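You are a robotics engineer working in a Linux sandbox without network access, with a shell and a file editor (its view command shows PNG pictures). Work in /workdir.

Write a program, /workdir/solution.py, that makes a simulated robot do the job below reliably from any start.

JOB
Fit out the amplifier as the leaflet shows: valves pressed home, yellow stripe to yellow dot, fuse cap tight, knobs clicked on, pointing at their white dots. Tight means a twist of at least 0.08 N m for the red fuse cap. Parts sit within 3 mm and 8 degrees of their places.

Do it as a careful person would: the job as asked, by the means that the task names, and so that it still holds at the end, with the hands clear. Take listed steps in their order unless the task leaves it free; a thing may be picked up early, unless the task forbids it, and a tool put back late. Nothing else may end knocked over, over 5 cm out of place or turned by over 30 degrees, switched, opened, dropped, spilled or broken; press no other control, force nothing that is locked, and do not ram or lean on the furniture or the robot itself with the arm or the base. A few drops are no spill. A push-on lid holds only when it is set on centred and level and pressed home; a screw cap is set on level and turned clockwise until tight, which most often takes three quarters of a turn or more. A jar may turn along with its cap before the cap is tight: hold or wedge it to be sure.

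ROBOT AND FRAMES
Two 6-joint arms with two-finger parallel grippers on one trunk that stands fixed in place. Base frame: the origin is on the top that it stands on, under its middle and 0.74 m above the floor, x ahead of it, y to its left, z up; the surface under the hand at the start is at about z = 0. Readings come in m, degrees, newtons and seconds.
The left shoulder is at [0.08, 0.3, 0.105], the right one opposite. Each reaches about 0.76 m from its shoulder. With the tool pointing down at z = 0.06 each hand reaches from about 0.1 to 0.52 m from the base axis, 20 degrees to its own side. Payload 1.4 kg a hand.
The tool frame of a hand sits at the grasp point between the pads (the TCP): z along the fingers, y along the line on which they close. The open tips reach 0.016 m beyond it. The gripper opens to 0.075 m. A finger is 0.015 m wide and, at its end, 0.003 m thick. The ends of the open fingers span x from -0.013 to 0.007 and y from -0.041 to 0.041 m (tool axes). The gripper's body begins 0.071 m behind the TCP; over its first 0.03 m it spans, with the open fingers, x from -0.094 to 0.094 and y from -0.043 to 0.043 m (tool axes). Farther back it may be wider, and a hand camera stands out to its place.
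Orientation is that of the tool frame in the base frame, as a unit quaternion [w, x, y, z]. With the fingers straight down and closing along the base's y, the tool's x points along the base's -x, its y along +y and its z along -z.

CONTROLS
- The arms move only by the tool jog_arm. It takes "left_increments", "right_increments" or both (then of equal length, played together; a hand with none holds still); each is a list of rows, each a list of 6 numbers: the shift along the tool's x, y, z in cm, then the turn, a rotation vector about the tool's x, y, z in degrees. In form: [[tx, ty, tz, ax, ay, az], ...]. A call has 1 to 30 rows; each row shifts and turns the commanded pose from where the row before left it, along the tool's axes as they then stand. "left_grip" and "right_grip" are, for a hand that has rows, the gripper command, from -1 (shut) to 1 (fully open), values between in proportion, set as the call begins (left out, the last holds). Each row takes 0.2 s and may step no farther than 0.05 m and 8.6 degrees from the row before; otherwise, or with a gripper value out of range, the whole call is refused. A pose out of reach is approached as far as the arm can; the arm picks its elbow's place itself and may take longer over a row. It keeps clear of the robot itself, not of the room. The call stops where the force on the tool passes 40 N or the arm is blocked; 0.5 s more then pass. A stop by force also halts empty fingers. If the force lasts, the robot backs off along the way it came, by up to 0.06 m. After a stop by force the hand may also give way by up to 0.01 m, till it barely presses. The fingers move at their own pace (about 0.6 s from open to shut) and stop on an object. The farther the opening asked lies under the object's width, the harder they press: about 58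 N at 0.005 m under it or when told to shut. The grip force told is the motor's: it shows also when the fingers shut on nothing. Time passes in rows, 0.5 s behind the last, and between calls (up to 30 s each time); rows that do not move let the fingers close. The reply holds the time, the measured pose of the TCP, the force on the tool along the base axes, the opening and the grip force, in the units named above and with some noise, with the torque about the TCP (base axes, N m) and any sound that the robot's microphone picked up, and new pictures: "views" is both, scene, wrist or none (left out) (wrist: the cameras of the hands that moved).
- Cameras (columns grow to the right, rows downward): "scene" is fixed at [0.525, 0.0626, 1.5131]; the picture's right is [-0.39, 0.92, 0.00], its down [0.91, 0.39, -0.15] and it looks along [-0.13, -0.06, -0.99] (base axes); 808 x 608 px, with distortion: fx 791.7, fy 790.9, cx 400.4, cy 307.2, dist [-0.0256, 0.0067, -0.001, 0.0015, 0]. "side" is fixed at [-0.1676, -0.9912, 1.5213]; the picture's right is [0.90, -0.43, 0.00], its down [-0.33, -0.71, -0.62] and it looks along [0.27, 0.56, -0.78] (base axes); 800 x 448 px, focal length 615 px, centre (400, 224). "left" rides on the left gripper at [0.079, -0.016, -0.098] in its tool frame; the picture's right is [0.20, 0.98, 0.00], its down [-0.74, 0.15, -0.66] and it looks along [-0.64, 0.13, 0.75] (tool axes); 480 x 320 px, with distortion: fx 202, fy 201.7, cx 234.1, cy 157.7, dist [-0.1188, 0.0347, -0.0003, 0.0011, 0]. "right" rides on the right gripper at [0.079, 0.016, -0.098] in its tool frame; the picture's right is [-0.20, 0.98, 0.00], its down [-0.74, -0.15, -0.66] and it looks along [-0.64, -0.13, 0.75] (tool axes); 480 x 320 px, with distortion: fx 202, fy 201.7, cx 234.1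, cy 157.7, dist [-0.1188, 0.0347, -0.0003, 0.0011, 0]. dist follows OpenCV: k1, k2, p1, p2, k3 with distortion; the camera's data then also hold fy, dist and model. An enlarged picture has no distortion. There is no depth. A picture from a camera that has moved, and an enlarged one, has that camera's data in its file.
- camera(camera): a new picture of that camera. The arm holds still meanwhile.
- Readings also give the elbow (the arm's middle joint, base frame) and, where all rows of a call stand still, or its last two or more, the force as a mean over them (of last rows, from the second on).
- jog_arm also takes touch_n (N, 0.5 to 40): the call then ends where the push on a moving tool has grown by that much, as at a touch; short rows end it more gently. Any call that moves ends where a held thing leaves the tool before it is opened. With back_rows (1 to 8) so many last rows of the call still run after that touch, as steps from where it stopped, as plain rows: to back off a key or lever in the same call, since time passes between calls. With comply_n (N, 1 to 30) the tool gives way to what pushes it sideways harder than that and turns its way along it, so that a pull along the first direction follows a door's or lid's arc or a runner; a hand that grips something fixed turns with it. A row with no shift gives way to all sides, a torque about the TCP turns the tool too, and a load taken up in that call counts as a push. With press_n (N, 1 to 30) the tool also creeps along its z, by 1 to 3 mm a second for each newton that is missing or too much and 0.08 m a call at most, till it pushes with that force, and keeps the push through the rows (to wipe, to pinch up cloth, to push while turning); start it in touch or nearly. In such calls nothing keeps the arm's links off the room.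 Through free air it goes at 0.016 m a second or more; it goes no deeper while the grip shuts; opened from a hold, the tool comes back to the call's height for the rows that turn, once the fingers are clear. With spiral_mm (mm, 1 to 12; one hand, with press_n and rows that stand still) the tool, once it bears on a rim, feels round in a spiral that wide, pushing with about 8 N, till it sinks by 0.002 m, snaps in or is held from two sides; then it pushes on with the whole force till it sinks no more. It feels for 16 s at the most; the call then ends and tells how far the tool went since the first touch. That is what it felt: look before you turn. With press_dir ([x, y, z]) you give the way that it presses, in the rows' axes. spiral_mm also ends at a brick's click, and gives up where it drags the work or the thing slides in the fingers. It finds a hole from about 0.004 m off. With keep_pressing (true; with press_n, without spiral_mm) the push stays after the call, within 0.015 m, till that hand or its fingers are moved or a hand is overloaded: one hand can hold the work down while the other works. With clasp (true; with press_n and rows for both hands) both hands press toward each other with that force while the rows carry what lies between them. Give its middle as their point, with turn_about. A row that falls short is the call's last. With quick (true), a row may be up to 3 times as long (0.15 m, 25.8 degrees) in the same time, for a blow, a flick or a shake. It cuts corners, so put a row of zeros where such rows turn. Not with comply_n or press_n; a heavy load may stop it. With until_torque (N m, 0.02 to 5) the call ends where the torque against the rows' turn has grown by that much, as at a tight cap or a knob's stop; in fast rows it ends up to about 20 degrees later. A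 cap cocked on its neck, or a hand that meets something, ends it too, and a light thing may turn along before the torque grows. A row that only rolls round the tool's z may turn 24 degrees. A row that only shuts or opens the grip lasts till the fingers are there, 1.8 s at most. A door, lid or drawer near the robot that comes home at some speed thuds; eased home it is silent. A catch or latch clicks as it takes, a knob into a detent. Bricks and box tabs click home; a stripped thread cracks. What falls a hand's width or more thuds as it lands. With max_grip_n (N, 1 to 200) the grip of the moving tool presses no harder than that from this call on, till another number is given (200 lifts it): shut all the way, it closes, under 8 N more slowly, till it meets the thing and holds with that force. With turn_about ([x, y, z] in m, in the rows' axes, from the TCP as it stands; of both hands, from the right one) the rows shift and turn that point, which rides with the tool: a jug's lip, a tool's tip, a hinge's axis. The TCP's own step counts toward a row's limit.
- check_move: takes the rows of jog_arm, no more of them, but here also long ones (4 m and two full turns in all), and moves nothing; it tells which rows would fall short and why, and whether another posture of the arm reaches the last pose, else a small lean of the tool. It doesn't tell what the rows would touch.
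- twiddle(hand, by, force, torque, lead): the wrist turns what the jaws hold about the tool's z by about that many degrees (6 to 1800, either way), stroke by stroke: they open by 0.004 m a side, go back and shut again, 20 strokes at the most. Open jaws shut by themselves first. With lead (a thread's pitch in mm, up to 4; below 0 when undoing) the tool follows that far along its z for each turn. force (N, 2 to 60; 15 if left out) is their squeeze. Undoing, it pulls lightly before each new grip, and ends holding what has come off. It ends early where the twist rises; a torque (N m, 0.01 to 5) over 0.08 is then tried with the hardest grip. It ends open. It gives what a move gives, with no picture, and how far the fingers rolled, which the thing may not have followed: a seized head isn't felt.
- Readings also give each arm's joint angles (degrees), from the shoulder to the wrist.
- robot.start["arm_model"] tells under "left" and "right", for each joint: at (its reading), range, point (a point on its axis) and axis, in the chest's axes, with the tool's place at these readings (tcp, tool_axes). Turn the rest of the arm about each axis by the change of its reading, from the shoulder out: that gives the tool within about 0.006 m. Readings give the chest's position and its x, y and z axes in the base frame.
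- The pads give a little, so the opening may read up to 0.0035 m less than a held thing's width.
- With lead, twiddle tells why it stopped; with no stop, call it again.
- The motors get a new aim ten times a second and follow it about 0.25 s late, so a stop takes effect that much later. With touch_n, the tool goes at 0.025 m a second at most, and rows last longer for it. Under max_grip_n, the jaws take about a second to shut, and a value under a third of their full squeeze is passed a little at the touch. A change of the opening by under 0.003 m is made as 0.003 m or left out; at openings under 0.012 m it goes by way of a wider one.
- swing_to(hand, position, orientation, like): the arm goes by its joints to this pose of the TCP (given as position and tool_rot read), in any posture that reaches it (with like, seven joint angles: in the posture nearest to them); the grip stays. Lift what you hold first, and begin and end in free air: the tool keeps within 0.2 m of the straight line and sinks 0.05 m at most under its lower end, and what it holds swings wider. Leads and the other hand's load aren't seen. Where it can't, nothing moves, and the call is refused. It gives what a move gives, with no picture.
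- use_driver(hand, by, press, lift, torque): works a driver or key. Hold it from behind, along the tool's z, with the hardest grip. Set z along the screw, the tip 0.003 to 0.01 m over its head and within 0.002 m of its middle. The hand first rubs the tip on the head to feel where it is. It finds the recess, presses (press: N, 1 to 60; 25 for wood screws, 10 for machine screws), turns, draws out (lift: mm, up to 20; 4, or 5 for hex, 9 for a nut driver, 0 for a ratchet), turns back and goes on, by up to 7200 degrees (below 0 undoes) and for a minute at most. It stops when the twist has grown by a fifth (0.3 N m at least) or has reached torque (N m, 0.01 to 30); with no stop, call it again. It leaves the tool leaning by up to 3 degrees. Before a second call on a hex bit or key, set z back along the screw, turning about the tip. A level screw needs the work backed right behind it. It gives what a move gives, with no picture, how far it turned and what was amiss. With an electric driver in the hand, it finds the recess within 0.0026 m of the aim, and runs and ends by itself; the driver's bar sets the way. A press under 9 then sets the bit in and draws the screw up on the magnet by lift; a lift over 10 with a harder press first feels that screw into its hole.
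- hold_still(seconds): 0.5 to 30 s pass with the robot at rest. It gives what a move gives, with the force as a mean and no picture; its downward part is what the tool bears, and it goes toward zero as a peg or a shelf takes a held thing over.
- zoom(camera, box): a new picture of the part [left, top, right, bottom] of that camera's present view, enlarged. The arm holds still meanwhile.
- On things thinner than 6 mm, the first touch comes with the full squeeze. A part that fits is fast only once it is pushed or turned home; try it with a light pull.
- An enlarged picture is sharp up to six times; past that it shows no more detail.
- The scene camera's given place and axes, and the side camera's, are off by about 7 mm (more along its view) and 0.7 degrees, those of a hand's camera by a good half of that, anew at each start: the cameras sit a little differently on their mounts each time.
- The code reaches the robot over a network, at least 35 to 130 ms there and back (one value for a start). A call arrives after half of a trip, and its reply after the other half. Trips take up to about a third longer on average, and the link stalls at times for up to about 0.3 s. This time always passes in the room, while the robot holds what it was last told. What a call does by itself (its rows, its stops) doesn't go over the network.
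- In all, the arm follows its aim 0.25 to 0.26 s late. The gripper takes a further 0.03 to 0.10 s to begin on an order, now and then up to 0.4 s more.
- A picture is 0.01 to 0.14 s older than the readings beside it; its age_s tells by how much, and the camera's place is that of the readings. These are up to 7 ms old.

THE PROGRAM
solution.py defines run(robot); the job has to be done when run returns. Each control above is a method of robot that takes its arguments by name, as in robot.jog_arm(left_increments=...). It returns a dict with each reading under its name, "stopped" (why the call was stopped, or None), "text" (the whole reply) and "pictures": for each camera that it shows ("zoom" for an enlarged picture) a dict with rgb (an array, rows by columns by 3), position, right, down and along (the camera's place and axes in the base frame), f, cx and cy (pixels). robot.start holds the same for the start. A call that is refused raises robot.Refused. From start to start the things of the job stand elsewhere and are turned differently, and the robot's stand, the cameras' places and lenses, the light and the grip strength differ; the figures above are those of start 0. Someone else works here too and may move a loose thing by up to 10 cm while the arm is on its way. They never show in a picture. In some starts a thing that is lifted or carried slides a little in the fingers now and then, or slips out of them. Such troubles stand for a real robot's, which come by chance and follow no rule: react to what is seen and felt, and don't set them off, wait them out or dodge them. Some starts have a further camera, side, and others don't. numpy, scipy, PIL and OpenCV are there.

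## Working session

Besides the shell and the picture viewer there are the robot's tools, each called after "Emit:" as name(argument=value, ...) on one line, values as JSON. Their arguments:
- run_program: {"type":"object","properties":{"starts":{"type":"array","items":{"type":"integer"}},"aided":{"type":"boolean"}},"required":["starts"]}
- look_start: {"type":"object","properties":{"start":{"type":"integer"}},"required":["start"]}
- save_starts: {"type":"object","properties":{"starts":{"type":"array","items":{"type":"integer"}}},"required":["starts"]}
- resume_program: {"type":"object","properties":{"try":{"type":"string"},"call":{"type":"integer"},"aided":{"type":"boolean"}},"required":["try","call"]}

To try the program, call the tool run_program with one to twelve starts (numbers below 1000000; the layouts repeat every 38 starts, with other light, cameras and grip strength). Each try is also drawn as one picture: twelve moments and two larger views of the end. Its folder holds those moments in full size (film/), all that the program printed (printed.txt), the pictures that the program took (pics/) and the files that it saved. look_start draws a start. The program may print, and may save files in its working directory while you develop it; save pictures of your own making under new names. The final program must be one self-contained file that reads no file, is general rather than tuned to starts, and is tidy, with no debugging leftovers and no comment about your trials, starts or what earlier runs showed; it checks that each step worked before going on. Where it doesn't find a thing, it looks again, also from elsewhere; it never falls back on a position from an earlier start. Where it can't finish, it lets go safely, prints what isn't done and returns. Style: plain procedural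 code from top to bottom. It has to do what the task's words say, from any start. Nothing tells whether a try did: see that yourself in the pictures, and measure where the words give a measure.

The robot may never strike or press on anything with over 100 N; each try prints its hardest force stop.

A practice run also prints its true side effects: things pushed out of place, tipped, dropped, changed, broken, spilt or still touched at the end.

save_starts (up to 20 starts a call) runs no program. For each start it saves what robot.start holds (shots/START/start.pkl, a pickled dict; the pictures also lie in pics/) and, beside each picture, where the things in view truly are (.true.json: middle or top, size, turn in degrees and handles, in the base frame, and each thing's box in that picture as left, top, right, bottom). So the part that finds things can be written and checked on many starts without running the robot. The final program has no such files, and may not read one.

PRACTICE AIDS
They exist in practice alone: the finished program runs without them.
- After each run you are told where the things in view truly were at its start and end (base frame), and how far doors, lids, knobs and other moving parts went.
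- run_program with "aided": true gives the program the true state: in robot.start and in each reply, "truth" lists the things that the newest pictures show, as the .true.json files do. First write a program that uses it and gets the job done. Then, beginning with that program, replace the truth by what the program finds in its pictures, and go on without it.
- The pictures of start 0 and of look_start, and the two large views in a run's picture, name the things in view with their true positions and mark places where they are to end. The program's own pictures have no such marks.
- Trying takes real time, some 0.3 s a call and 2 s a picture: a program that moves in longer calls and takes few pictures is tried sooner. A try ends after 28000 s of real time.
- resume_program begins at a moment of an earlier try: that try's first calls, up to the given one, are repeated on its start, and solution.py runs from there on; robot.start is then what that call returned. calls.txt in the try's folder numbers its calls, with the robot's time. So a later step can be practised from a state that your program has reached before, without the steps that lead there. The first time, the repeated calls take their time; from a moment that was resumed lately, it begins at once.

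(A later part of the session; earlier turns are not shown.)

View /workdir/view/a.png

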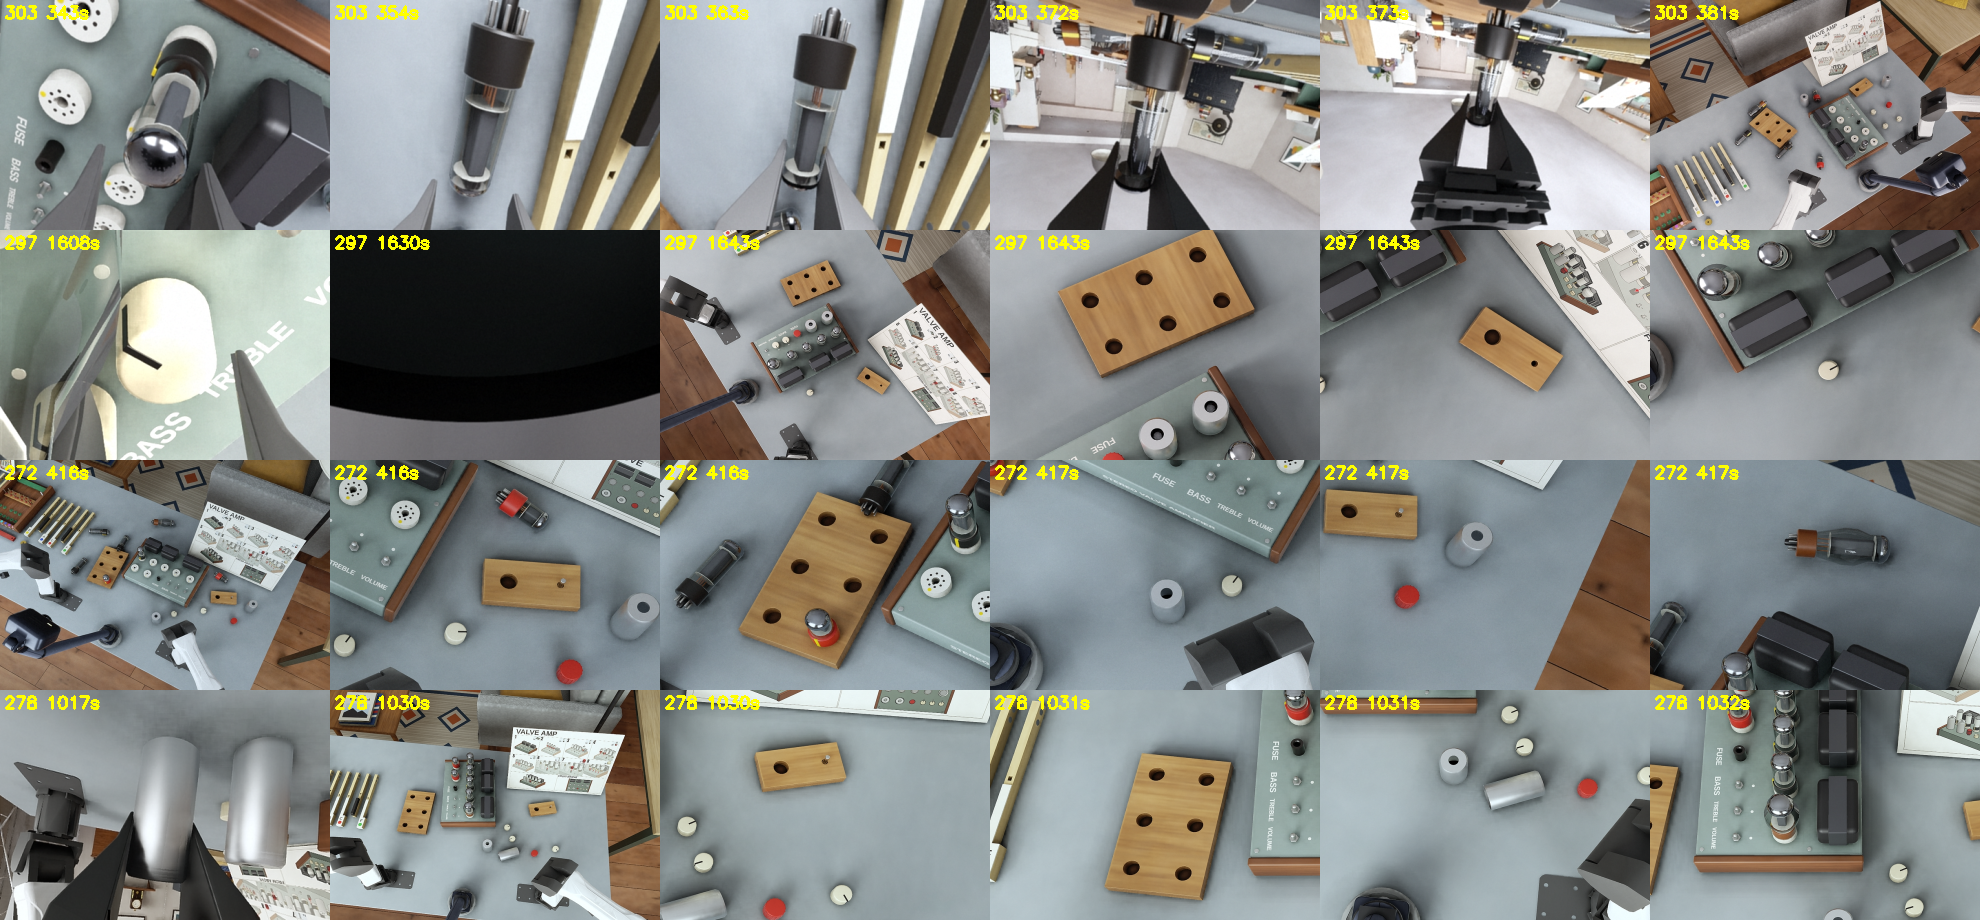

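Emit:
run_program(starts=[267,270,273,274,276,277,279,282,288,292,293,296], aided=false)

```text
start 267: the program ran to its end; ended at 1792 s after 1136 calls; force stops 0; side effects: none; picture: runs/052_start267/film.png
truly, at the start (base frame, m): amplifier chassis middle [0.323, 0.189, 0.052], turned -88.0 degrees; screening can middle [0.086, 0.132, 0.04], turned 103.0 degrees; screening can middle [0.174, -0.167, 0.04], turned -112.0 degrees; cartridge fuse middle [0.409, -0.103, 0.02], turned -90.0 degrees; tall valve middle [0.193, 0.558, 0.015], turned -120.0 degrees; tall valve middle [0.31, 0.419, 0.057], turned -90.0 degrees; tall valve middle [0.274, 0.562, 0.015], turned 15.0 degrees; tall valve middle [0.346, 0.599, 0.015], turned -121.0 degrees; fat valve middle [0.38, 0.419, 0.062], turned -90.0 degrees; short valve middle [0.08, 0.468, 0.016], turned -49.0 degrees; short valve middle [0.354, -0.055, 0.018], turned 177.0 degrees; red fuse cap middle [0.272, -0.112, 0.013], turned 165.0 degrees; cream knob middle [0.251, -0.02, 0.009], turned 161.0 degrees; cream knob middle [0.074, 0.064, 0.009], turned 150.0 degrees; cream knob middle [0.131, -0.113, 0.009], turned -83.0 degrees; large valve block middle [0.31, 0.452, 0.009], turned -90.0 degrees
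truly, at the end (base frame, m): amplifier chassis middle [0.323, 0.189, 0.052], turned -88.0 degrees; screening can middle [0.263, 0.312, 0.092], turned -106.0 degrees; screening can middle [0.264, 0.248, 0.092], turned -21.0 degrees; tall valve middle [0.33, 0.198, 0.105], turned -89.0 degrees; tall valve middle [0.328, 0.314, 0.105], turned -88.0 degrees; tall valve middle [0.331, 0.14, 0.105], turned -88.0 degrees; tall valve middle [0.329, 0.256, 0.105], turned -89.0 degrees; fat valve middle [0.334, 0.072, 0.111], turned -88.0 degrees; short valve middle [0.264, 0.248, 0.089], turned -88.0 degrees; short valve middle [0.263, 0.312, 0.089], turned -89.0 degrees; red fuse cap middle [0.266, 0.192, 0.076], turned -4.0 degrees; cream knob middle [0.269, 0.103, 0.065], turned -90.0 degrees; cream knob middle [0.27, 0.062, 0.065], turned -89.0 degrees; cream knob middle [0.267, 0.144, 0.065], turned -87.0 degrees; large valve block middle [0.31, 0.452, 0.009], turned -90.0 degrees
323 s: fitted a tall valve
462 s: fitted a tall valve
583 s: fitted a tall valve
744 s: fitted a tall valve
810 s: fitted a fat valve
997 s: fitted a short valve
1209 s: fitted a short valve
1251 s: fitted a screening can
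1290 s: fitted a screening can
1322 s: fitted a fuse
1627 s: fitted a fuse cap
1673 s: fitted a knob
1735 s: fitted a knob
1780 s: fitted a knob

start 270: the program ran to its end; ended at 1581 s after 969 calls; force stops 0; side effects: none; picture: runs/052_start270/film.png
truly, at the start (base frame, m): amplifier chassis middle [0.315, 0.093, 0.052], turned -178.0 degrees; screening can middle [0.044, -0.13, 0.04], turned 103.0 degrees; screening can middle [0.233, -0.295, 0.04], turned 110.0 degrees; cartridge fuse middle [0.38, -0.182, 0.02], turned -117.0 degrees; tall valve middle [0.307, 0.468, 0.015], turned 7.0 degrees; tall valve middle [0.36, 0.319, 0.057], turned -90.0 degrees; tall valve middle [0.36, 0.385, 0.057], turned -90.0 degrees; tall valve middle [0.423, 0.466, 0.015], turned -121.0 degrees; fat valve middle [0.541, 0.398, 0.023], turned 140.0 degrees; short valve middle [0.239, 0.332, 0.016], turned 153.0 degrees; short valve middle [0.492, -0.205, 0.016], turned -47.0 degrees; red fuse cap middle [0.301, -0.209, 0.013], turned 0.0 degrees; cream knob middle [0.237, -0.06, 0.009], turned -71.0 degrees; cream knob middle [0.157, -0.107, 0.009], turned -29.0 degrees; cream knob middle [0.218, -0.211, 0.009], turned 149.0 degrees; large valve block middle [0.36, 0.352, 0.009], turned -90.0 degrees
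truly, at the end (base frame, m): amplifier chassis middle [0.315, 0.093, 0.052], turned -178.0 degrees; screening can middle [0.374, 0.151, 0.092], turned -159.0 degrees; screening can middle [0.437, 0.153, 0.092], turned 172.0 degrees; tall valve middle [0.324, 0.086, 0.105], turned -179.0 degrees; tall valve middle [0.382, 0.087, 0.105], turned -176.0 degrees; tall valve middle [0.44, 0.089, 0.105], turned -179.0 degrees; tall valve middle [0.266, 0.083, 0.105], turned -178.0 degrees; fat valve middle [0.198, 0.081, 0.111], turned 179.0 degrees; short valve middle [0.374, 0.151, 0.089], turned -180.0 degrees; short valve middle [0.438, 0.154, 0.089], turned -178.0 degrees; red fuse cap middle [0.318, 0.15, 0.076], turned 65.0 degrees; cream knob middle [0.229, 0.147, 0.065], turned -179.0 degrees; cream knob middle [0.27, 0.148, 0.065], turned -179.0 degrees; cream knob middle [0.188, 0.146, 0.065], turned -179.0 degrees; brass thumb nut middle [0.212, 0.77, 0.008], turned -90.0 degrees
318 s: fitted a tall valve
376 s: fitted a tall valve
552 s: fitted a tall valve
654 s: fitted a tall valve
820 s: fitted a fat valve
958 s: fitted a short valve
1060 s: fitted a short valve
1107 s: fitted a screening can
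1145 s: fitted a screening can
1179 s: fitted a fuse
1421 s: fitted a fuse cap
1472 s: fitted a knob
1525 s: fitted a knob
1575 s: fitted a knob

start 273: the program ran to its end; ended at 1560 s after 902 calls; force stops 0; side effects: none; picture: runs/052_start273/film.png
truly, at the start (base frame, m): amplifier chassis middle [0.291, -0.135, 0.052], turned -2.0 degrees; screening can middle [0.348, -0.463, 0.04], turned 128.0 degrees; screening can middle [0.101, -0.453, 0.04], turned -148.0 degrees; cartridge fuse middle [0.452, -0.45, 0.02], turned -76.0 degrees; tall valve middle [0.313, 0.293, 0.015], turned -79.0 degrees; tall valve middle [0.372, 0.046, 0.057], turned -94.0 degrees; tall valve middle [0.395, 0.212, 0.015], turned -18.0 degrees; tall valve middle [0.461, 0.232, 0.016], turned -95.0 degrees; fat valve middle [0.441, 0.041, 0.062], turned -94.0 degrees; short valve middle [0.17, 0.087, 0.016], turned 168.0 degrees; short valve middle [0.414, -0.332, 0.016], turned 133.0 degrees; red fuse cap middle [0.256, -0.427, 0.013], turned 118.0 degrees; cream knob middle [0.241, -0.328, 0.009], turned 30.0 degrees; cream knob middle [0.18, -0.314, 0.009], turned 162.0 degrees; cream knob middle [0.314, -0.524, 0.009], turned 114.0 degrees; white f key middle [0.39, 0.316, 0.011], turned -90.0 degrees
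truly, at the end (base frame, m): amplifier chassis middle [0.291, -0.135, 0.052], turned -2.0 degrees; screening can middle [0.348, -0.463, 0.04], turned 128.0 degrees; screening can middle [0.101, -0.453, 0.04], turned -148.0 degrees; cartridge fuse middle [0.452, -0.45, 0.02], turned -76.0 degrees; tall valve middle [0.283, -0.128, 0.105], turned -1.0 degrees; tall valve middle [0.167, -0.124, 0.105], turned -4.0 degrees; tall valve middle [0.225, -0.125, 0.105], turned -2.0 degrees; tall valve middle [0.303, 0.057, 0.057], turned 65.0 degrees; fat valve middle [0.441, 0.041, 0.062], turned -94.0 degrees; short valve middle [0.17, 0.087, 0.016], turned 168.0 degrees; short valve middle [0.414, -0.332, 0.016], turned 133.0 degrees; red fuse cap middle [0.256, -0.427, 0.013], turned 118.0 degrees; cream knob middle [0.241, -0.328, 0.009], turned 30.0 degrees; cream knob middle [0.18, -0.314, 0.009], turned 162.0 degrees; cream knob middle [0.314, -0.524, 0.009], turned 114.0 degrees; brass thumb nut middle [0.212, 0.52, 0.008], turned -90.0 degrees
316 s: fitted a tall valve
424 s: fitted a tall valve
443 s: something is in the fingers' way, 11 mm off; looking again
586 s: something is in the fingers' way, 4 mm off; looking again
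1043 s: something is in the fingers' way, 8 mm off; looking again
1338 s: fitted a tall valve
1351 s: the tall valve is not where it was; looking again
1485 s: the left arm stopped: row 25 (row 25: the arm would meet the robot's body; short by 0.025 m and 6.0 degrees); looking again
1505 s: no tall valve can be reached; looking again
1505 s: no tall valve can be reached; looking again
1505 s: no tall valve can be reached; looking again
1505 s: no tall valve can be reached; looking again
1505 s: no tall valve can be reached; looking again
1505 s: stopped, as no tall valve can be reached. Not fitted: tall valve, fat valve, short valve, short valve, screening can, screening can, fuse, fuse cap, knob, knob, knob.

start 274: the program ran to its end; ended at 1851 s after 1037 calls; force stops 0; side effects: none; picture: runs/052_start274/film.png
truly, at the start (base frame, m): amplifier chassis middle [0.385, -0.06, 0.052], turned -90.0 degrees; screening can middle [0.364, -0.479, 0.04], turned 9.0 degrees; screening can middle [0.362, -0.315, 0.04], turned -52.0 degrees; cartridge fuse middle [0.459, -0.352, 0.02], turned -72.0 degrees; tall valve middle [0.287, 0.326, 0.015], turned -26.0 degrees; tall valve middle [0.333, 0.161, 0.057], turned -87.0 degrees; tall valve middle [0.358, 0.289, 0.015], turned 63.0 degrees; tall valve middle [0.574, 0.264, 0.015], turned 19.0 degrees; fat valve middle [0.581, 0.06, 0.023], turned -63.0 degrees; short valve middle [0.263, 0.157, 0.041], turned -87.0 degrees; short valve middle [0.441, -0.295, 0.041], turned -72.0 degrees; red fuse cap middle [0.258, -0.291, 0.013], turned 69.0 degrees; cream knob middle [0.236, -0.151, 0.009], turned -70.0 degrees; cream knob middle [0.174, -0.253, 0.009], turned -112.0 degrees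; cream knob middle [0.328, -0.374, 0.009], turned -70.0 degrees; small valve block middle [0.449, -0.321, 0.009], turned -72.0 degrees
truly, at the end (base frame, m): amplifier chassis middle [0.385, -0.06, 0.052], turned -90.0 degrees; screening can middle [0.328, 0.0, 0.092], turned 111.0 degrees; screening can middle [0.328, 0.065, 0.092], turned 20.0 degrees; tall valve middle [0.392, -0.11, 0.105], turned -90.0 degrees; tall valve middle [0.392, 0.064, 0.105], turned -90.0 degrees; tall valve middle [0.393, -0.052, 0.105], turned -90.0 degrees; tall valve middle [0.393, 0.006, 0.105], turned -91.0 degrees; fat valve middle [0.392, -0.178, 0.11], turned -91.0 degrees; short valve middle [0.328, 0.0, 0.089], turned -90.0 degrees; short valve middle [0.327, 0.064, 0.089], turned -91.0 degrees; red fuse cap middle [0.328, -0.056, 0.076], turned 110.0 degrees; cream knob middle [0.328, -0.145, 0.065], turned -90.0 degrees; cream knob middle [0.328, -0.186, 0.065], turned -91.0 degrees; cream knob middle [0.328, -0.104, 0.065], turned -89.0 degrees; brass thumb nut middle [0.212, 0.62, 0.008], turned -90.0 degrees; key stop rail middle [0.21, 0.79, 0.007], turned -90.0 degrees
330 s: fitted a tall valve
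534 s: fitted a tall valve
754 s: fitted a tall valve
963 s: fitted a tall valve
1180 s: fitted a fat valve
1245 s: fitted a short valve
1315 s: fitted a short valve
1377 s: fitted a screening can
1422 s: fitted a screening can
1452 s: fitted a fuse
1714 s: fitted a fuse cap
1762 s: fitted a knob
1803 s: fitted a knob
1842 s: fitted a knob

start 276: the program ran to its end; ended at 2256 s after 1383 calls; force stops 0; side effects: none; picture: runs/052_start276/film.png
truly, at the start (base frame, m): amplifier chassis middle [0.349, 0.066, 0.052], turned 1.0 degrees; screening can middle [0.297, -0.27, 0.04], turned -94.0 degrees; screening can middle [0.24, -0.183, 0.04], turned 88.0 degrees; cartridge fuse middle [0.442, -0.207, 0.02], turned -97.0 degrees; tall valve middle [0.208, 0.449, 0.016], turned 114.0 degrees; tall valve middle [0.374, 0.237, 0.015], turned -5.0 degrees; tall valve middle [0.346, 0.514, 0.015], turned 23.0 degrees; tall valve middle [0.604, 0.359, 0.015], turned 68.0 degrees; fat valve middle [0.543, 0.235, 0.023], turned -135.0 degrees; short valve middle [0.125, 0.311, 0.016], turned 8.0 degrees; short valve middle [0.449, -0.147, 0.041], turned -97.0 degrees; red fuse cap middle [0.336, -0.175, 0.013], turned -31.0 degrees; cream knob middle [0.258, -0.11, 0.009], turned -68.0 degrees; cream knob middle [0.122, -0.04, 0.009], turned 165.0 degrees; cream knob middle [0.098, -0.126, 0.009], turned -85.0 degrees; small valve block middle [0.446, -0.174, 0.009], turned -97.0 degrees
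truly, at the end (base frame, m): amplifier chassis middle [0.349, 0.066, 0.052], turned 1.0 degrees; screening can middle [0.29, 0.008, 0.092], turned -69.0 degrees; screening can middle [0.227, 0.007, 0.092], turned 109.0 degrees; tall valve middle [0.341, 0.073, 0.105], turned 1.0 degrees; tall valve middle [0.283, 0.072, 0.105], turned -2.0 degrees; tall valve middle [0.225, 0.071, 0.105], turned 2.0 degrees; tall valve middle [0.399, 0.074, 0.105], turned 3.0 degrees; fat valve middle [0.467, 0.076, 0.111], turned 1.0 degrees; short valve middle [0.29, 0.008, 0.089], turned 3.0 degrees; short valve middle [0.226, 0.006, 0.089], turned 1.0 degrees; red fuse cap middle [0.346, 0.009, 0.076], turned -135.0 degrees; cream knob middle [0.435, 0.011, 0.065], turned 2.0 degrees; cream knob middle [0.476, 0.012, 0.065], turned 1.0 degrees; cream knob middle [0.394, 0.01, 0.065], turned 2.0 degrees; brass thumb nut middle [0.212, 0.77, 0.008], turned -90.0 degrees; large valve block middle [0.327, 0.381, 0.009], turned -78.0 degrees
542 s: fitted a tall valve
652 s: fitted a tall valve
765 s: fitted a tall valve
956 s: fitted a tall valve
1081 s: fitted a fat valve
1140 s: fitted a short valve
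1202 s: no short valve is to be seen; looking again
1251 s: the right arm stopped: row 2 (row 2: the arm would meet the robot's body; short by 0.006 m and 0.0 degrees); looking again
1303 s: the right arm stopped: row 2 (row 2: the arm would meet the robot's body; short by 0.003 m and 0.0 degrees); looking again
1389 s: no short valve is to be seen; looking again
1572 s: the small block is not where it was; looking again
1663 s: fitted a short valve
1704 s: fitted a screening can
1739 s: fitted a screening can
1776 s: fitted a fuse
2072 s: fitted a fuse cap
2131 s: fitted a knob
2177 s: fitted a knob
2247 s: fitted a knob

start 277: the program ran to its end; ended at 2102 s after 1307 calls; force stops 0; side effects: none; picture: runs/052_start277/film.png
truly, at the start (base frame, m): amplifier chassis middle [0.456, 0.079, 0.052], turned -1.0 degrees; screening can middle [0.225, -0.275, 0.04], turned -175.0 degrees; screening can middle [0.261, -0.086, 0.04], turned -19.0 degrees; cartridge fuse middle [0.422, -0.297, 0.02], turned -82.0 degrees; tall valve middle [0.257, 0.432, 0.015], turned 4.0 degrees; tall valve middle [0.33, 0.266, 0.057], turned -89.0 degrees; tall valve middle [0.416, 0.438, 0.015], turned 127.0 degrees; tall valve middle [0.515, 0.41, 0.015], turned 165.0 degrees; fat valve middle [0.497, 0.27, 0.023], turned 132.0 degrees; short valve middle [0.26, 0.265, 0.041], turned -89.0 degrees; short valve middle [0.406, -0.109, 0.016], turned 142.0 degrees; red fuse cap middle [0.309, -0.273, 0.013], turned 85.0 degrees; cream knob middle [0.318, -0.152, 0.009], turned -35.0 degrees; cream knob middle [0.33, -0.075, 0.009], turned 80.0 degrees; cream knob middle [0.179, -0.192, 0.009], turned -94.0 degrees; small valve block middle [0.417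, -0.265, 0.009], turned -82.0 degrees
truly, at the end (base frame, m): amplifier chassis middle [0.456, 0.079, 0.052], turned -1.0 degrees; screening can middle [0.394, 0.023, 0.092], turned -107.0 degrees; screening can middle [0.331, 0.025, 0.092], turned 39.0 degrees; tall valve middle [0.449, 0.086, 0.105], turned -3.0 degrees; tall valve middle [0.333, 0.089, 0.105], turned -1.0 degrees; tall valve middle [0.391, 0.088, 0.105], turned -1.0 degrees; tall valve middle [0.507, 0.085, 0.105], turned -1.0 degrees; fat valve middle [0.574, 0.083, 0.111], turned 0.0 degrees; short valve middle [0.331, 0.024, 0.089], turned 0.0 degrees; short valve middle [0.395, 0.023, 0.089], turned -3.0 degrees; red fuse cap middle [0.451, 0.022, 0.076], turned -87.0 degrees; cream knob middle [0.54, 0.02, 0.065], turned 0.0 degrees; cream knob middle [0.499, 0.021, 0.065], turned -2.0 degrees; cream knob middle [0.581, 0.019, 0.065], turned -1.0 degrees; brass thumb nut middle [0.212, 0.72, 0.008], turned -90.0 degrees
331 s: fitted a tall valve
515 s: fitted a tall valve
631 s: fitted a tall valve
865 s: fitted a tall valve
1090 s: fitted a fat valve
1150 s: fitted a short valve
1331 s: fitted a short valve
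1375 s: fitted a screening can
1428 s: fitted a screening can
1466 s: fitted a fuse
1905 s: fitted a fuse cap
1964 s: fitted a knob
2030 s: fitted a knob
2092 s: fitted a knob

start 279: the program ran to its end; ended at 2540 s after 1562 calls; force stops 1, the hardest at 40 N; side effects: kb rail tipped; kb rail was pushed out of place; picture: runs/052_start279/film.png
truly, at the start (base frame, m): amplifier chassis middle [0.352, -0.345, 0.052], turned -88.0 degrees; screening can middle [0.121, -0.51, 0.04], turned -93.0 degrees; screening can middle [0.342, -0.689, 0.04], turned 47.0 degrees; cartridge fuse middle [0.434, -0.643, 0.02], turned -95.0 degrees; tall valve middle [0.242, 0.016, 0.015], turned 84.0 degrees; tall valve middle [0.36, -0.131, 0.057], turned -90.0 degrees; tall valve middle [0.372, 0.019, 0.015], turned -41.0 degrees; tall valve middle [0.465, 0.04, 0.015], turned 153.0 degrees; fat valve middle [0.548, -0.104, 0.023], turned 169.0 degrees; short valve middle [0.138, -0.195, 0.016], turned 180.0 degrees; short valve middle [0.383, -0.61, 0.018], turned 175.0 degrees; red fuse cap middle [0.199, -0.634, 0.013], turned 89.0 degrees; cream knob middle [0.28, -0.573, 0.009], turned -63.0 degrees; cream knob middle [0.106, -0.415, 0.009], turned -143.0 degrees; cream knob middle [0.116, -0.593, 0.009], turned -36.0 degrees; black key middle [0.416, 0.293, 0.017], turned -90.0 degrees
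truly, at the end (base frame, m): amplifier chassis middle [0.352, -0.345, 0.052], turned -88.0 degrees; screening can middle [0.29, -0.222, 0.092], turned -6.0 degrees; screening can middle [0.293, -0.286, 0.092], turned 91.0 degrees; tall valve middle [0.357, -0.279, 0.105], turned -87.0 degrees; tall valve middle [0.357, -0.221, 0.105], turned -88.0 degrees; tall valve middle [0.36, -0.395, 0.105], turned -88.0 degrees; tall valve middle [0.359, -0.337, 0.105], turned -88.0 degrees; fat valve middle [0.363, -0.463, 0.111], turned -90.0 degrees; short valve middle [0.293, -0.286, 0.089], turned -90.0 degrees; short valve middle [0.291, -0.223, 0.089], turned -88.0 degrees; red fuse cap middle [0.295, -0.342, 0.076], turned -54.0 degrees; cream knob middle [0.296, -0.39, 0.065], turned -87.0 degrees; cream knob middle [0.297, -0.431, 0.065], turned -89.0 degrees; cream knob middle [0.298, -0.472, 0.065], turned -88.0 degrees; key stop rail middle [0.191, 0.49, 0.011], turned -88.0 degrees; brass thumb nut middle [0.212, 0.32, 0.008], turned -90.0 degrees
321 s: fitted a tall valve
446 s: fitted a tall valve
570 s: fitted a tall valve
738 s: fitted a tall valve
871 s: fitted a fat valve
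1035 s: fitted a short valve
1067 s: something is in the fingers' way, 8 mm off; looking again
1104 s: something is in the fingers' way, 5 mm off; looking again
1142 s: something is in the fingers' way, 9 mm off; looking again
1207 s: no short valve is to be seen; looking again
1503 s: fitted a short valve
1540 s: fitted a screening can
1577 s: fitted a screening can
1631 s: fitted a fuse
1638 s: the fuse cap is not where it was; looking again
1949 s: fitted a fuse cap
1987 s: fitted a knob
2005 s: the right arm stopped: stopped in row 5 (right hand): the held thing left the tool; the commanded pose is now the measured one; looking again
2140 s: fitted a knob
2202 s: no knob is to be seen; looking again
2535 s: fitted a knob

start 282: the program ran to its end; ended at 1552 s after 962 calls; force stops 2, the hardest at 40 N; side effects: none; picture: runs/052_start282/film.png
truly, at the start (base frame, m): amplifier chassis middle [0.317, 0.062, 0.052], turned -173.0 degrees; screening can middle [0.097, -0.149, 0.04], turned -11.0 degrees; screening can middle [0.506, -0.194, 0.04], turned 4.0 degrees; cartridge fuse middle [0.426, -0.222, 0.02], turned -77.0 degrees; tall valve middle [0.219, 0.433, 0.015], turned 72.0 degrees; tall valve middle [0.352, 0.254, 0.057], turned -90.0 degrees; tall valve middle [0.376, 0.43, 0.015], turned 133.0 degrees; tall valve middle [0.602, 0.353, 0.015], turned 127.0 degrees; fat valve middle [0.58, 0.187, 0.023], turned 158.0 degrees; short valve middle [0.282, 0.254, 0.041], turned -90.0 degrees; short valve middle [0.413, -0.163, 0.041], turned -77.0 degrees; red fuse cap middle [0.312, -0.3, 0.013], turned -4.0 degrees; cream knob middle [0.261, -0.182, 0.009], turned 120.0 degrees; cream knob middle [0.088, -0.054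, 0.009], turned -37.0 degrees; cream knob middle [0.237, -0.243, 0.009], turned 97.0 degrees; large valve block middle [0.352, 0.287, 0.009], turned -90.0 degrees
truly, at the end (base frame, m): amplifier chassis middle [0.317, 0.062, 0.052], turned -173.0 degrees; screening can middle [0.432, 0.135, 0.092], turned 115.0 degrees; screening can middle [0.369, 0.126, 0.092], turned -79.0 degrees; tall valve middle [0.268, 0.048, 0.105], turned -174.0 degrees; tall valve middle [0.44, 0.071, 0.105], turned -172.0 degrees; tall valve middle [0.383, 0.064, 0.105], turned -173.0 degrees; tall valve middle [0.325, 0.056, 0.105], turned -173.0 degrees; fat valve middle [0.201, 0.039, 0.111], turned -174.0 degrees; short valve middle [0.432, 0.135, 0.089], turned -173.0 degrees; short valve middle [0.369, 0.126, 0.089], turned -173.0 degrees; red fuse cap middle [0.313, 0.119, 0.076], turned 143.0 degrees; cream knob middle [0.266, 0.113, 0.065], turned -173.0 degrees; cream knob middle [0.184, 0.103, 0.065], turned -173.0 degrees; cream knob middle [0.225, 0.108, 0.065], turned -173.0 degrees; brass thumb nut middle [0.212, 0.72, 0.008], turned -90.0 degrees
280 s: fitted a tall valve
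385 s: fitted a tall valve
542 s: fitted a tall valve
686 s: fitted a tall valve
792 s: fitted a fat valve
854 s: fitted a short valve
930 s: fitted a short valve
989 s: fitted a screening can
1047 s: fitted a screening can
1093 s: fitted a fuse
1384 s: fitted a fuse cap
1442 s: fitted a knob
1489 s: fitted a knob
1540 s: fitted a knob

start 288: the program ran to its end; ended at 1745 s after 1063 calls; force stops 0; side effects: none; picture: runs/052_start288/film.png
truly, at the start (base frame, m): amplifier chassis middle [0.335, -0.01, 0.052], turned -90.0 degrees; screening can middle [0.426, -0.387, 0.04], turned -165.0 degrees; screening can middle [0.186, -0.392, 0.04], turned 179.0 degrees; cartridge fuse middle [0.367, -0.29, 0.02], turned -75.0 degrees; tall valve middle [0.24, 0.285, 0.057], turned -90.0 degrees; tall valve middle [0.354, 0.17, 0.051], turned 81.0 degrees; tall valve middle [0.293, 0.366, 0.015], turned 46.0 degrees; tall valve middle [0.514, 0.338, 0.015], turned 40.0 degrees; fat valve middle [0.517, 0.189, 0.023], turned 161.0 degrees; short valve middle [0.24, 0.219, 0.041], turned -90.0 degrees; short valve middle [0.351, -0.232, 0.041], turned -75.0 degrees; red fuse cap middle [0.182, -0.264, 0.013], turned 74.0 degrees; cream knob middle [0.25, -0.227, 0.009], turned -75.0 degrees; cream knob middle [0.11, -0.193, 0.009], turned 153.0 degrees; cream knob middle [0.171, -0.161, 0.009], turned 8.0 degrees; small valve block middle [0.358, -0.258, 0.009], turned -75.0 degrees
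truly, at the end (base frame, m): amplifier chassis middle [0.335, -0.01, 0.052], turned -90.0 degrees; screening can middle [0.279, 0.05, 0.092], turned -110.0 degrees; screening can middle [0.277, 0.114, 0.092], turned -40.0 degrees; tall valve middle [0.342, 0.114, 0.105], turned -92.0 degrees; tall valve middle [0.342, 0.056, 0.105], turned -90.0 degrees; tall valve middle [0.342, -0.06, 0.105], turned -88.0 degrees; tall valve middle [0.342, -0.002, 0.105], turned -89.0 degrees; fat valve middle [0.342, -0.128, 0.11], turned -95.0 degrees; short valve middle [0.278, 0.114, 0.089], turned -90.0 degrees; short valve middle [0.278, 0.05, 0.089], turned -90.0 degrees; red fuse cap middle [0.278, -0.006, 0.076], turned -56.0 degrees; cream knob middle [0.278, -0.054, 0.065], turned -91.0 degrees; cream knob middle [0.278, -0.136, 0.065], turned -90.0 degrees; cream knob middle [0.278, -0.095, 0.065], turned -89.0 degrees; brass thumb nut middle [0.162, 0.67, 0.008], turned -90.0 degrees
402 s: fitted a tall valve
510 s: fitted a tall valve
679 s: fitted a tall valve
849 s: fitted a tall valve
991 s: fitted a fat valve
1056 s: fitted a short valve
1123 s: fitted a short valve
1168 s: fitted a screening can
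1212 s: fitted a screening can
1245 s: fitted a fuse
1559 s: fitted a fuse cap
1616 s: fitted a knob
1678 s: fitted a knob
1734 s: fitted a knob

start 292: the program ran to its end; ended at 1976 s after 1207 calls; force stops 0; side effects: none; picture: runs/052_start292/film.png
truly, at the start (base frame, m): amplifier chassis middle [0.321, 0.083, 0.052], turned -174.0 degrees; screening can middle [0.088, 0.016, 0.04], turned -77.0 degrees; screening can middle [0.154, -0.202, 0.04], turned 176.0 degrees; cartridge fuse middle [0.4, -0.232, 0.02], turned -62.0 degrees; tall valve middle [0.354, 0.503, 0.016], turned -108.0 degrees; tall valve middle [0.481, 0.278, 0.057], turned -97.0 degrees; tall valve middle [0.25, 0.283, 0.016], turned 75.0 degrees; tall valve middle [0.418, 0.497, 0.016], turned 26.0 degrees; fat valve middle [0.593, 0.218, 0.021], turned -48.0 degrees; short valve middle [0.411, 0.287, 0.041], turned -97.0 degrees; short valve middle [0.465, -0.153, 0.016], turned 165.0 degrees; red fuse cap middle [0.228, -0.301, 0.013], turned 96.0 degrees; cream knob middle [0.328, -0.084, 0.009], turned -139.0 degrees; cream knob middle [0.16, -0.083, 0.009], turned -111.0 degrees; cream knob middle [0.105, -0.072, 0.009], turned 64.0 degrees; large valve block middle [0.485, 0.311, 0.009], turned -97.0 degrees
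truly, at the end (base frame, m): amplifier chassis middle [0.321, 0.083, 0.052], turned -174.0 degrees; screening can middle [0.375, 0.146, 0.092], turned -36.0 degrees; screening can middle [0.438, 0.152, 0.092], turned -99.0 degrees; tall valve middle [0.387, 0.082, 0.105], turned -175.0 degrees; tall valve middle [0.445, 0.089, 0.105], turned -172.0 degrees; tall valve middle [0.272, 0.07, 0.105], turned -173.0 degrees; tall valve middle [0.33, 0.076, 0.105], turned -173.0 degrees; fat valve middle [0.205, 0.062, 0.111], turned -175.0 degrees; short valve middle [0.438, 0.152, 0.089], turned -174.0 degrees; short valve middle [0.375, 0.146, 0.089], turned -174.0 degrees; red fuse cap middle [0.319, 0.14, 0.076], turned 2.0 degrees; cream knob middle [0.19, 0.126, 0.065], turned -174.0 degrees; cream knob middle [0.271, 0.135, 0.065], turned -174.0 degrees; cream knob middle [0.23, 0.13, 0.065], turned -175.0 degrees; brass thumb nut middle [0.212, 0.77, 0.008], turned -90.0 degrees
347 s: fitted a tall valve
455 s: fitted a tall valve
579 s: fitted a tall valve
713 s: fitted a tall valve
887 s: fitted a fat valve
945 s: fitted a short valve
1089 s: no short valve is to be seen; looking again
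1271 s: fitted a short valve
1326 s: fitted a screening can
1372 s: fitted a screening can
1492 s: fitted a fuse
1782 s: fitted a fuse cap
1852 s: fitted a knob
1910 s: fitted a knob
1964 s: fitted a knob

start 293: the program ran to its end; ended at 1619 s after 1013 calls; force stops 2, the hardest at 40 N; side effects: none; picture: runs/052_start293/film.png
truly, at the start (base frame, m): amplifier chassis middle [0.347, 0.136, 0.052], turned -91.0 degrees; screening can middle [0.151, 0.1, 0.04], turned 41.0 degrees; screening can middle [0.305, -0.277, 0.04], turned -65.0 degrees; cartridge fuse middle [0.41, -0.138, 0.02], turned -77.0 degrees; tall valve middle [0.084, 0.461, 0.015], turned -90.0 degrees; tall valve middle [0.31, 0.369, 0.057], turned -90.0 degrees; tall valve middle [0.16, 0.467, 0.016], turned 75.0 degrees; tall valve middle [0.483, 0.433, 0.016], turned 107.0 degrees; fat valve middle [0.534, 0.351, 0.023], turned -37.0 degrees; short valve middle [0.24, 0.369, 0.041], turned -90.0 degrees; short valve middle [0.29, -0.127, 0.016], turned 21.0 degrees; red fuse cap middle [0.346, -0.221, 0.013], turned 84.0 degrees; cream knob middle [0.2, 0.012, 0.009], turned -77.0 degrees; cream knob middle [0.177, -0.035, 0.009], turned 24.0 degrees; cream knob middle [0.135, -0.087, 0.009], turned -51.0 degrees; large valve block middle [0.31, 0.402, 0.009], turned -90.0 degrees
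truly, at the end (base frame, m): amplifier chassis middle [0.347, 0.136, 0.052], turned -91.0 degrees; screening can middle [0.292, 0.261, 0.092], turned 70.0 degrees; screening can middle [0.29, 0.197, 0.092], turned -60.0 degrees; tall valve middle [0.354, 0.086, 0.105], turned -89.0 degrees; tall valve middle [0.356, 0.26, 0.105], turned -90.0 degrees; tall valve middle [0.354, 0.144, 0.105], turned -90.0 degrees; tall valve middle [0.355, 0.202, 0.105], turned -90.0 degrees; fat valve middle [0.352, 0.018, 0.111], turned -91.0 degrees; short valve middle [0.292, 0.261, 0.089], turned -92.0 degrees; short valve middle [0.29, 0.197, 0.089], turned -91.0 degrees; red fuse cap middle [0.29, 0.141, 0.076], turned -173.0 degrees; cream knob middle [0.289, 0.011, 0.065], turned -91.0 degrees; cream knob middle [0.289, 0.052, 0.065], turned -90.0 degrees; cream knob middle [0.29, 0.093, 0.065], turned -90.0 degrees; large valve block middle [0.31, 0.402, 0.009], turned -90.0 degrees; brass thumb nut middle [0.162, 0.82, 0.008], turned -90.0 degrees
293 s: fitted a tall valve
460 s: fitted a tall valve
569 s: fitted a tall valve
687 s: fitted a tall valve
854 s: fitted a fat valve
912 s: fitted a short valve
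1041 s: fitted a short valve
1080 s: fitted a screening can
1137 s: fitted a screening can
1178 s: fitted a fuse
1476 s: fitted a fuse cap
1519 s: fitted a knob
1564 s: fitted a knob
1609 s: fitted a knob

start 296: the program ran to its end; ended at 1889 s after 1124 calls; force stops 0; side effects: none; picture: runs/052_start296/film.png
truly, at the start (base frame, m): amplifier chassis middle [0.399, 0.08, 0.052], turned -91.0 degrees; screening can middle [0.153, 0.127, 0.04], turned -114.0 degrees; screening can middle [0.243, -0.046, 0.04], turned 56.0 degrees; cartridge fuse middle [0.424, -0.227, 0.02], turned -83.0 degrees; tall valve middle [0.29, 0.385, 0.057], turned -90.0 degrees; tall valve middle [0.349, 0.264, 0.047], turned -169.0 degrees; tall valve middle [0.41, 0.461, 0.015], turned -98.0 degrees; tall valve middle [0.652, 0.273, 0.015], turned -30.0 degrees; fat valve middle [0.585, 0.302, 0.023], turned -12.0 degrees; short valve middle [0.29, 0.319, 0.041], turned -90.0 degrees; short valve middle [0.495, -0.121, 0.016], turned 168.0 degrees; red fuse cap middle [0.419, -0.296, 0.013], turned 24.0 degrees; cream knob middle [0.304, -0.179, 0.009], turned -50.0 degrees; cream knob middle [0.251, 0.017, 0.009], turned -132.0 degrees; cream knob middle [0.172, -0.085, 0.009], turned -69.0 degrees; large valve block middle [0.36, 0.352, 0.009], turned -90.0 degrees
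truly, at the end (base frame, m): amplifier chassis middle [0.399, 0.08, 0.052], turned -91.0 degrees; screening can middle [0.343, 0.142, 0.092], turned -133.0 degrees; screening can middle [0.342, 0.205, 0.092], turned 170.0 degrees; tall valve middle [0.408, 0.204, 0.105], turned -92.0 degrees; tall valve middle [0.405, 0.03, 0.105], turned -91.0 degrees; tall valve middle [0.407, 0.146, 0.105], turned -93.0 degrees; tall valve middle [0.406, 0.088, 0.105], turned -90.0 degrees; fat valve middle [0.405, -0.038, 0.111], turned -91.0 degrees; short valve middle [0.343, 0.205, 0.089], turned -90.0 degrees; short valve middle [0.342, 0.141, 0.089], turned -91.0 degrees; red fuse cap middle [0.342, 0.085, 0.076], turned 149.0 degrees; cream knob middle [0.341, -0.004, 0.065], turned -90.0 degrees; cream knob middle [0.341, -0.045, 0.065], turned -91.0 degrees; cream knob middle [0.342, 0.037, 0.065], turned -89.0 degrees; brass thumb nut middle [0.212, 0.77, 0.008], turned -90.0 degrees
305 s: fitted a tall valve
423 s: fitted a tall valve
594 s: fitted a tall valve
621 s: something is in the fingers' way, 8 mm off; looking again
770 s: fitted a tall valve
965 s: fitted a fat valve
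1026 s: fitted a short valve
1217 s: fitted a short valve
1261 s: fitted a screening can
1296 s: fitted a screening can
1341 s: the fuse does not go down; looking again
1408 s: fitted a fuse
1710 s: fitted a fuse cap
1770 s: fitted a knob
1836 s: fitted a knob
1878 s: fitted a knob
```

```bash
cd /workdir; cat src/c_motion.py; awk '$2>1335' runs/052_start273/calls.txt | cut -c1-110 | tail -62
```

```text
# ---------------------------------------------------------------- moving

HEADROOM = 0.13  # all loose things are lower than this
LEEWAY = np.array([0.8, 1.2, 1.2, 2.5, 2.5, 2.5]) * DEG  # how far an aim may lead a joint in free air


def read_pose(reply, hand):
    pose = shift(reply[hand + "_position"])
    pose[:3, :3] = Rotation.from_quat(reply[hand + "_tool_rot"], scalar_first=True).as_matrix()
    return pose


def take_in(reply):
    for hand, arm in S.arm.items():
        arm.joints = nominal_joints(hand, read_pose(reply, hand))[0]
        arm.opening = reply[hand + "_grip_width"]
    S.reply, S.clicked = reply, S.clicked or "snap" in str(reply.get("heard"))


def tool(hand):
    return tool_at(hand, S.arm[hand].joints)


def subdivided(start, end, step):
    """Joint rows from just after `start` to `end`, none farther apart than `step`."""
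    return np.linspace(start, end, int(np.abs(end - start).max() / step) + 2)[1:]


def row_poses(hand, start, end, pace):
    """Nominal tool poses, one per row, along a straight line in joint space."""
    poses = link_frames(hand, np.vstack([start, subdivided(start, end, 0.25 * DEG)]))[6]
    steps = to_vector(inverse(poses[:-1]) @ poses[1:])
    effort = np.maximum(length(steps[:, :3]) / 0.04, length(steps[:, 3:]) / (7.5 * DEG))
    effort = np.r_[0, np.cumsum(np.maximum(effort, np.abs(end - start).max() / len(steps) / (9 * DEG)))] / pace
    shares = np.interp(np.linspace(0, effort[-1], int(effort[-1]) + 2)[1:], effort, np.linspace(0, 1, len(effort)))
    return list(link_frames(hand, start + shares[:, None] * (end - start))[6])


def send(hand, aims, pace=1.0, **options):
    """Lead the commanded joints through these aims; a repeated aim makes a pause."""
    arm = S.arm[hand]
    poses = [link_frames(hand, arm.aim)[6]]
    for start, end in zip([arm.aim] + list(aims), aims):
        poses += row_poses(hand, start, end, pace)
    poses = np.array(poses)
    rows = (to_vector(inverse(poses[:-1]) @ poses[1:]) * np.repeat([100, 1 / DEG], 3)).tolist()
    arm.aim = np.array(aims[-1])
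    for first in range(0, len(rows), 30):
        take_in(S.robot.jog_arm(**{hand + "_increments": rows[first:first + 30]}, **options))
        reason = S.reply["stopped"] or next((told for key, told in S.reply.items() if "out of reach" in key), None)
        if reason:
            command(hand, arm.joints)
            raise Setback(f"the {hand} arm stopped: {reason}")


def command(hand, joints):
    """State the joints' aim outright; rows only add to it, and their small errors add up."""
    pose, S.arm[hand].aim = link_frames(hand, joints)[6], joints
    try:
        take_in(S.robot.swing_to(hand=hand, position=pose[:3, 3].tolist(), like=S.reply[hand + "_joint angles"],
                                 orientation=Rotation.from_matrix(pose[:3, :3]).as_quat(scalar_first=True).tolist()))
    except S.robot.Refused:
        log('SWING REFUSED')  # dev
        take_in(S.robot.hold_still(seconds=0.5))


def set_jaws(hand, opening, force=200):
    arm = S.arm[hand]
    arm.asked = opening
    send(hand, [arm.aim], **{hand + "_grip": float(np.clip(opening / 0.0375 - 1, -1, 1))}, max_grip_n=force)


def load_balls(hand):
    """Balls for the fingers as they stand and for what they hold."""
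    arm = S.arm[hand]
    balls = finger_balls(max(arm.opening, arm.asked))
    if arm.held:
        load = part_balls(arm.held.kind)
        balls = np.vstack([balls, np.c_[carry(arm.hold, load[:, :3]), load[:, 3]]])
    return balls


def obstacles(hand, *spared):
    spared = spared + tuple(arm.held for arm in S.arm.values())
    things = [item for item in S.things if not any(item is other for other in spared)]
    return things + arm_things(OTHER[hand], S.arm[OTHER[hand]].joints)


def lowest(hand, joints, balls):
    """Height of the lowest point of the hand and its load."""
    balls, tools = np.vstack([balls, body_balls(hand)]), tool_at(hand, joints)
    return (tools[..., 2, :3] @ balls[:, :3].T - balls[:, 3]).min(-1) + tools[..., 2, 3]


def plan_path(hand, start, end, margin, climb):
    """Joint waypoints that keep a margin to everything, by growing trees from both ends.

    Away from its ends the path climbs (metres per radian) over whatever may stand about unseen.
    """
    balls, things = load_balls(hand), obstacles(hand)
    ends = np.array([start, end])
    at_ends, low_ends = clearance(hand, ends, balls, things) - 2 * MM, lowest(hand, ends, balls) - 2 * MM
    weights = np.array([1.0, 1.0, 0.8, 0.5, 0.4, 0.3])

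    def free_part(a, b):
        rows = subdivided(a * weights, b * weights, 1.2 * DEG) / weights
        from_ends = length((rows[:, None] - ends) * weights)
        needed = np.minimum(margin, (at_ends + 0.05 * from_ends).min(1))
        height = np.minimum(HEADROOM, (low_ends + climb * from_ends).min(1))
        blocked = np.flatnonzero((clearance(hand, rows, balls, things) < needed) | (lowest(hand, rows, balls) < height))
        return rows[:max(blocked[0] - 1, 0)] if len(blocked) else rows, not len(blocked)

    def grow(tree, target):
        parent = length((np.array([node for node, _ in tree]) - target) * weights).argmin()
        rows, reached = free_part(tree[parent][0], target)
        if len(rows):
            tree.append((rows[-1], parent))
        return len(rows) > 0, reached

    def branch(tree):
        nodes, index = [], len(tree) - 1
        while index is not None:
            node, index = tree[index]
            nodes.append(node)
        return nodes

    if free_part(start, end)[1]:
        return [end]
    trees = [(start, None)], [(end, None)]
    for attempt in range(500):
        one, other = trees[attempt % 2], trees[1 - attempt % 2]
        spread = min(8 + attempt / 2, 60) * DEG
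        target = one[0][0] + S.random.uniform(0, 0.6) * (other[0][0] - one[0][0]) + S.random.normal(0, spread, 6)
        target = np.clip(target, LOW + 4 * DEG, HIGH - 4 * DEG)
        target[2] = max(target[2], -60 * DEG)
        if grow(one, target)[0] and grow(other, one[-1][0])[1]:
            break
    else:
        return None
    path = branch(trees[0])[::-1] + branch(trees[1])[1:]
    for _ in range(30):
        i, j = np.sort(S.random.uniform(0, len(path) - 1, 2))
        a, b = (path[int(k)] + k % 1 * (path[int(k) + 1] - path[int(k)]) for k in (i, j))
        if int(i) < int(j) and free_part(a, b)[1]:
            path = path[:int(i) + 1] + [a, b] + path[int(j) + 1:]
    kept = [0]
    while kept[-1] < len(path) - 1:
        kept.append(next(k for k in range(len(path) - 1, kept[-1], -1)
                         if k == kept[-1] + 1 or free_part(path[kept[-1]], path[k])[1]))
    return [path[k] for k in kept[1:]]


def travel(hand, joints):
    """Go to these joint readings round whatever is in the way."""
    arm = S.arm[hand]
    for margin, climb in ((0.03, 0.2), (0.02, 0.05), (0.01, 0.0)):
        path = plan_path(hand, arm.aim, joints, margin, climb)
        if path:
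            arm.refuge = None
            send(hand, np.repeat(path, 2, axis=0))
            if np.abs(arm.aim - arm.joints).max() > 0.8 * DEG:
                was = (arm.aim - arm.joints) / DEG  # dev
                command(hand, joints)
                log('  resync', hand, was, (arm.aim - arm.joints) / DEG)  # dev
            arm.refuge = tool(hand)  # where to draw back to after a setback
            return
    raise Setback(f"no free path for the {hand} arm")


def parked(hand, swing=125):
    return np.array([swing * SIDE[hand], -15, 10, 75, 0, 0]) * DEG


def park(hand, swing=125):
    if np.abs(S.arm[hand].aim - parked(hand, swing)).max() > DEG:
        travel(hand, parked(hand, swing))


def between(start, end, step=0.012):
    """Poses along a straight line from just after `start` to `end`."""
    change = to_vector(inverse(start) @ end)
    count = int(max(length(change[:3]) / step, length(change[3:]) / (4 * DEG))) + 2
    return start @ from_vector(np.linspace(0, 1, count)[1:, None] * change)


def nearest_joints(hand, pose):
    """Joint readings for a pose; where it is just out of reach, the fingertips keep to it and the tool leans."""
    joints, room = joints_for(hand, pose)
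    if room > 0.5 * DEG:
        return joints
    low, high = np.maximum(LOW + DEG, [-9, -9, -64 * DEG, -9, -9, -9]), HIGH - DEG

    def misfit(trial):
        change = to_vector(shift(-FINGERTIP) @ inverse(pose) @ tool_at(hand, trial) @ shift(FINGERTIP))
        return change / np.repeat([1.5 * MM, 10 * DEG], 3)

    fit = least_squares(misfit, np.clip(joints, low + 0.01, high - 0.01), bounds=(low, high))
    if length(fit.fun) > 1:
        raise Setback(f"a pose is out of the {hand} arm's reach")
    return fit.x


def glide(hand, pose):
    """Move the tool along a straight line."""
    arm = S.arm[hand]
    joints = [nearest_joints(hand, step) for step in between(tool(hand), pose)]
    send(hand, joints + np.clip(arm.aim - arm.joints, -0.5 * DEG, 0.5 * DEG), 0.3)


def steer(hand, pose, point, tolerance=0.7 * MM):
    """Correct the tool's pose till a point on it is in place, the height counting less; returns what is left."""
    arm, wanted = S.arm[hand], nearest_joints(hand, pose)
    for corrections in range(7):
        miss = length((carry(tool(hand), point) - carry(pose, point)) * [1, 1, 0.5])
        if miss < tolerance or corrections == 6:
            return miss
        send(hand, [wanted + np.clip(arm.aim - wanted + 0.8 * (wanted - arm.joints), -LEEWAY, LEEWAY)])


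def bearing(hand, pose, point, force):
    """The joint aim with which the tool, held up at this pose, presses down at a point with a force."""
    joints = joints_for(hand, pose)[0]
    return joints + joint_torques(true_frames(hand, joints), carry(pose, point), -force * UP) / STIFFNESS
841 1426.7 s zoom
842 1434.0 s jog_arm
843 1440.2 s jog_arm
844 1440.3 s zoom
845 1442.8 s jog_arm
846 1443.6 s swing_to
847 1443.7 s zoom
848 1450.7 s jog_arm
849 1450.8 s zoom
850 1450.9 s zoom
851 1451.9 s zoom
852 1452.5 s zoom
853 1452.9 s zoom
854 1453.9 s zoom
855 1463.3 s zoom
856 1463.7 s zoom
857 1484.3 s jog_arm
858 1485.1 s swing_to
859 1499.0 s jog_arm
860 1505.3 s jog_arm
861 1505.6 s zoom
862 1505.7 s zoom
863 1505.9 s zoom
864 1506.4 s zoom
865 1506.6 s zoom
866 1506.9 s zoom
867 1507.1 s zoom
868 1517.0 s zoom
869 1517.1 s zoom
870 1517.3 s zoom
871 1517.7 s zoom
872 1517.9 s zoom
873 1518.2 s zoom
874 1518.4 s zoom
875 1528.2 s zoom
876 1528.3 s zoom
877 1528.5 s zoom
878 1528.9 s zoom
879 1529.1 s zoom
880 1529.4 s zoom
881 1529.6 s zoom
882 1538.8 s zoom
883 1538.9 s zoom
884 1539.1 s zoom
885 1539.4 s zoom
886 1539.7 s zoom
887 1539.9 s zoom
888 1540.1 s zoom
889 1548.3 s zoom
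890 1548.5 s zoom
891 1548.7 s zoom
892 1549.0 s zoom
893 1549.2 s zoom
894 1549.5 s zoom
895 1549.7 s zoom
896 1558.3 s zoom
897 1558.5 s zoom
898 1558.7 s zoom
899 1559.1 s zoom
900 1559.4 s zoom
901 1559.7 s zoom
902 1560.0 s zoom
```

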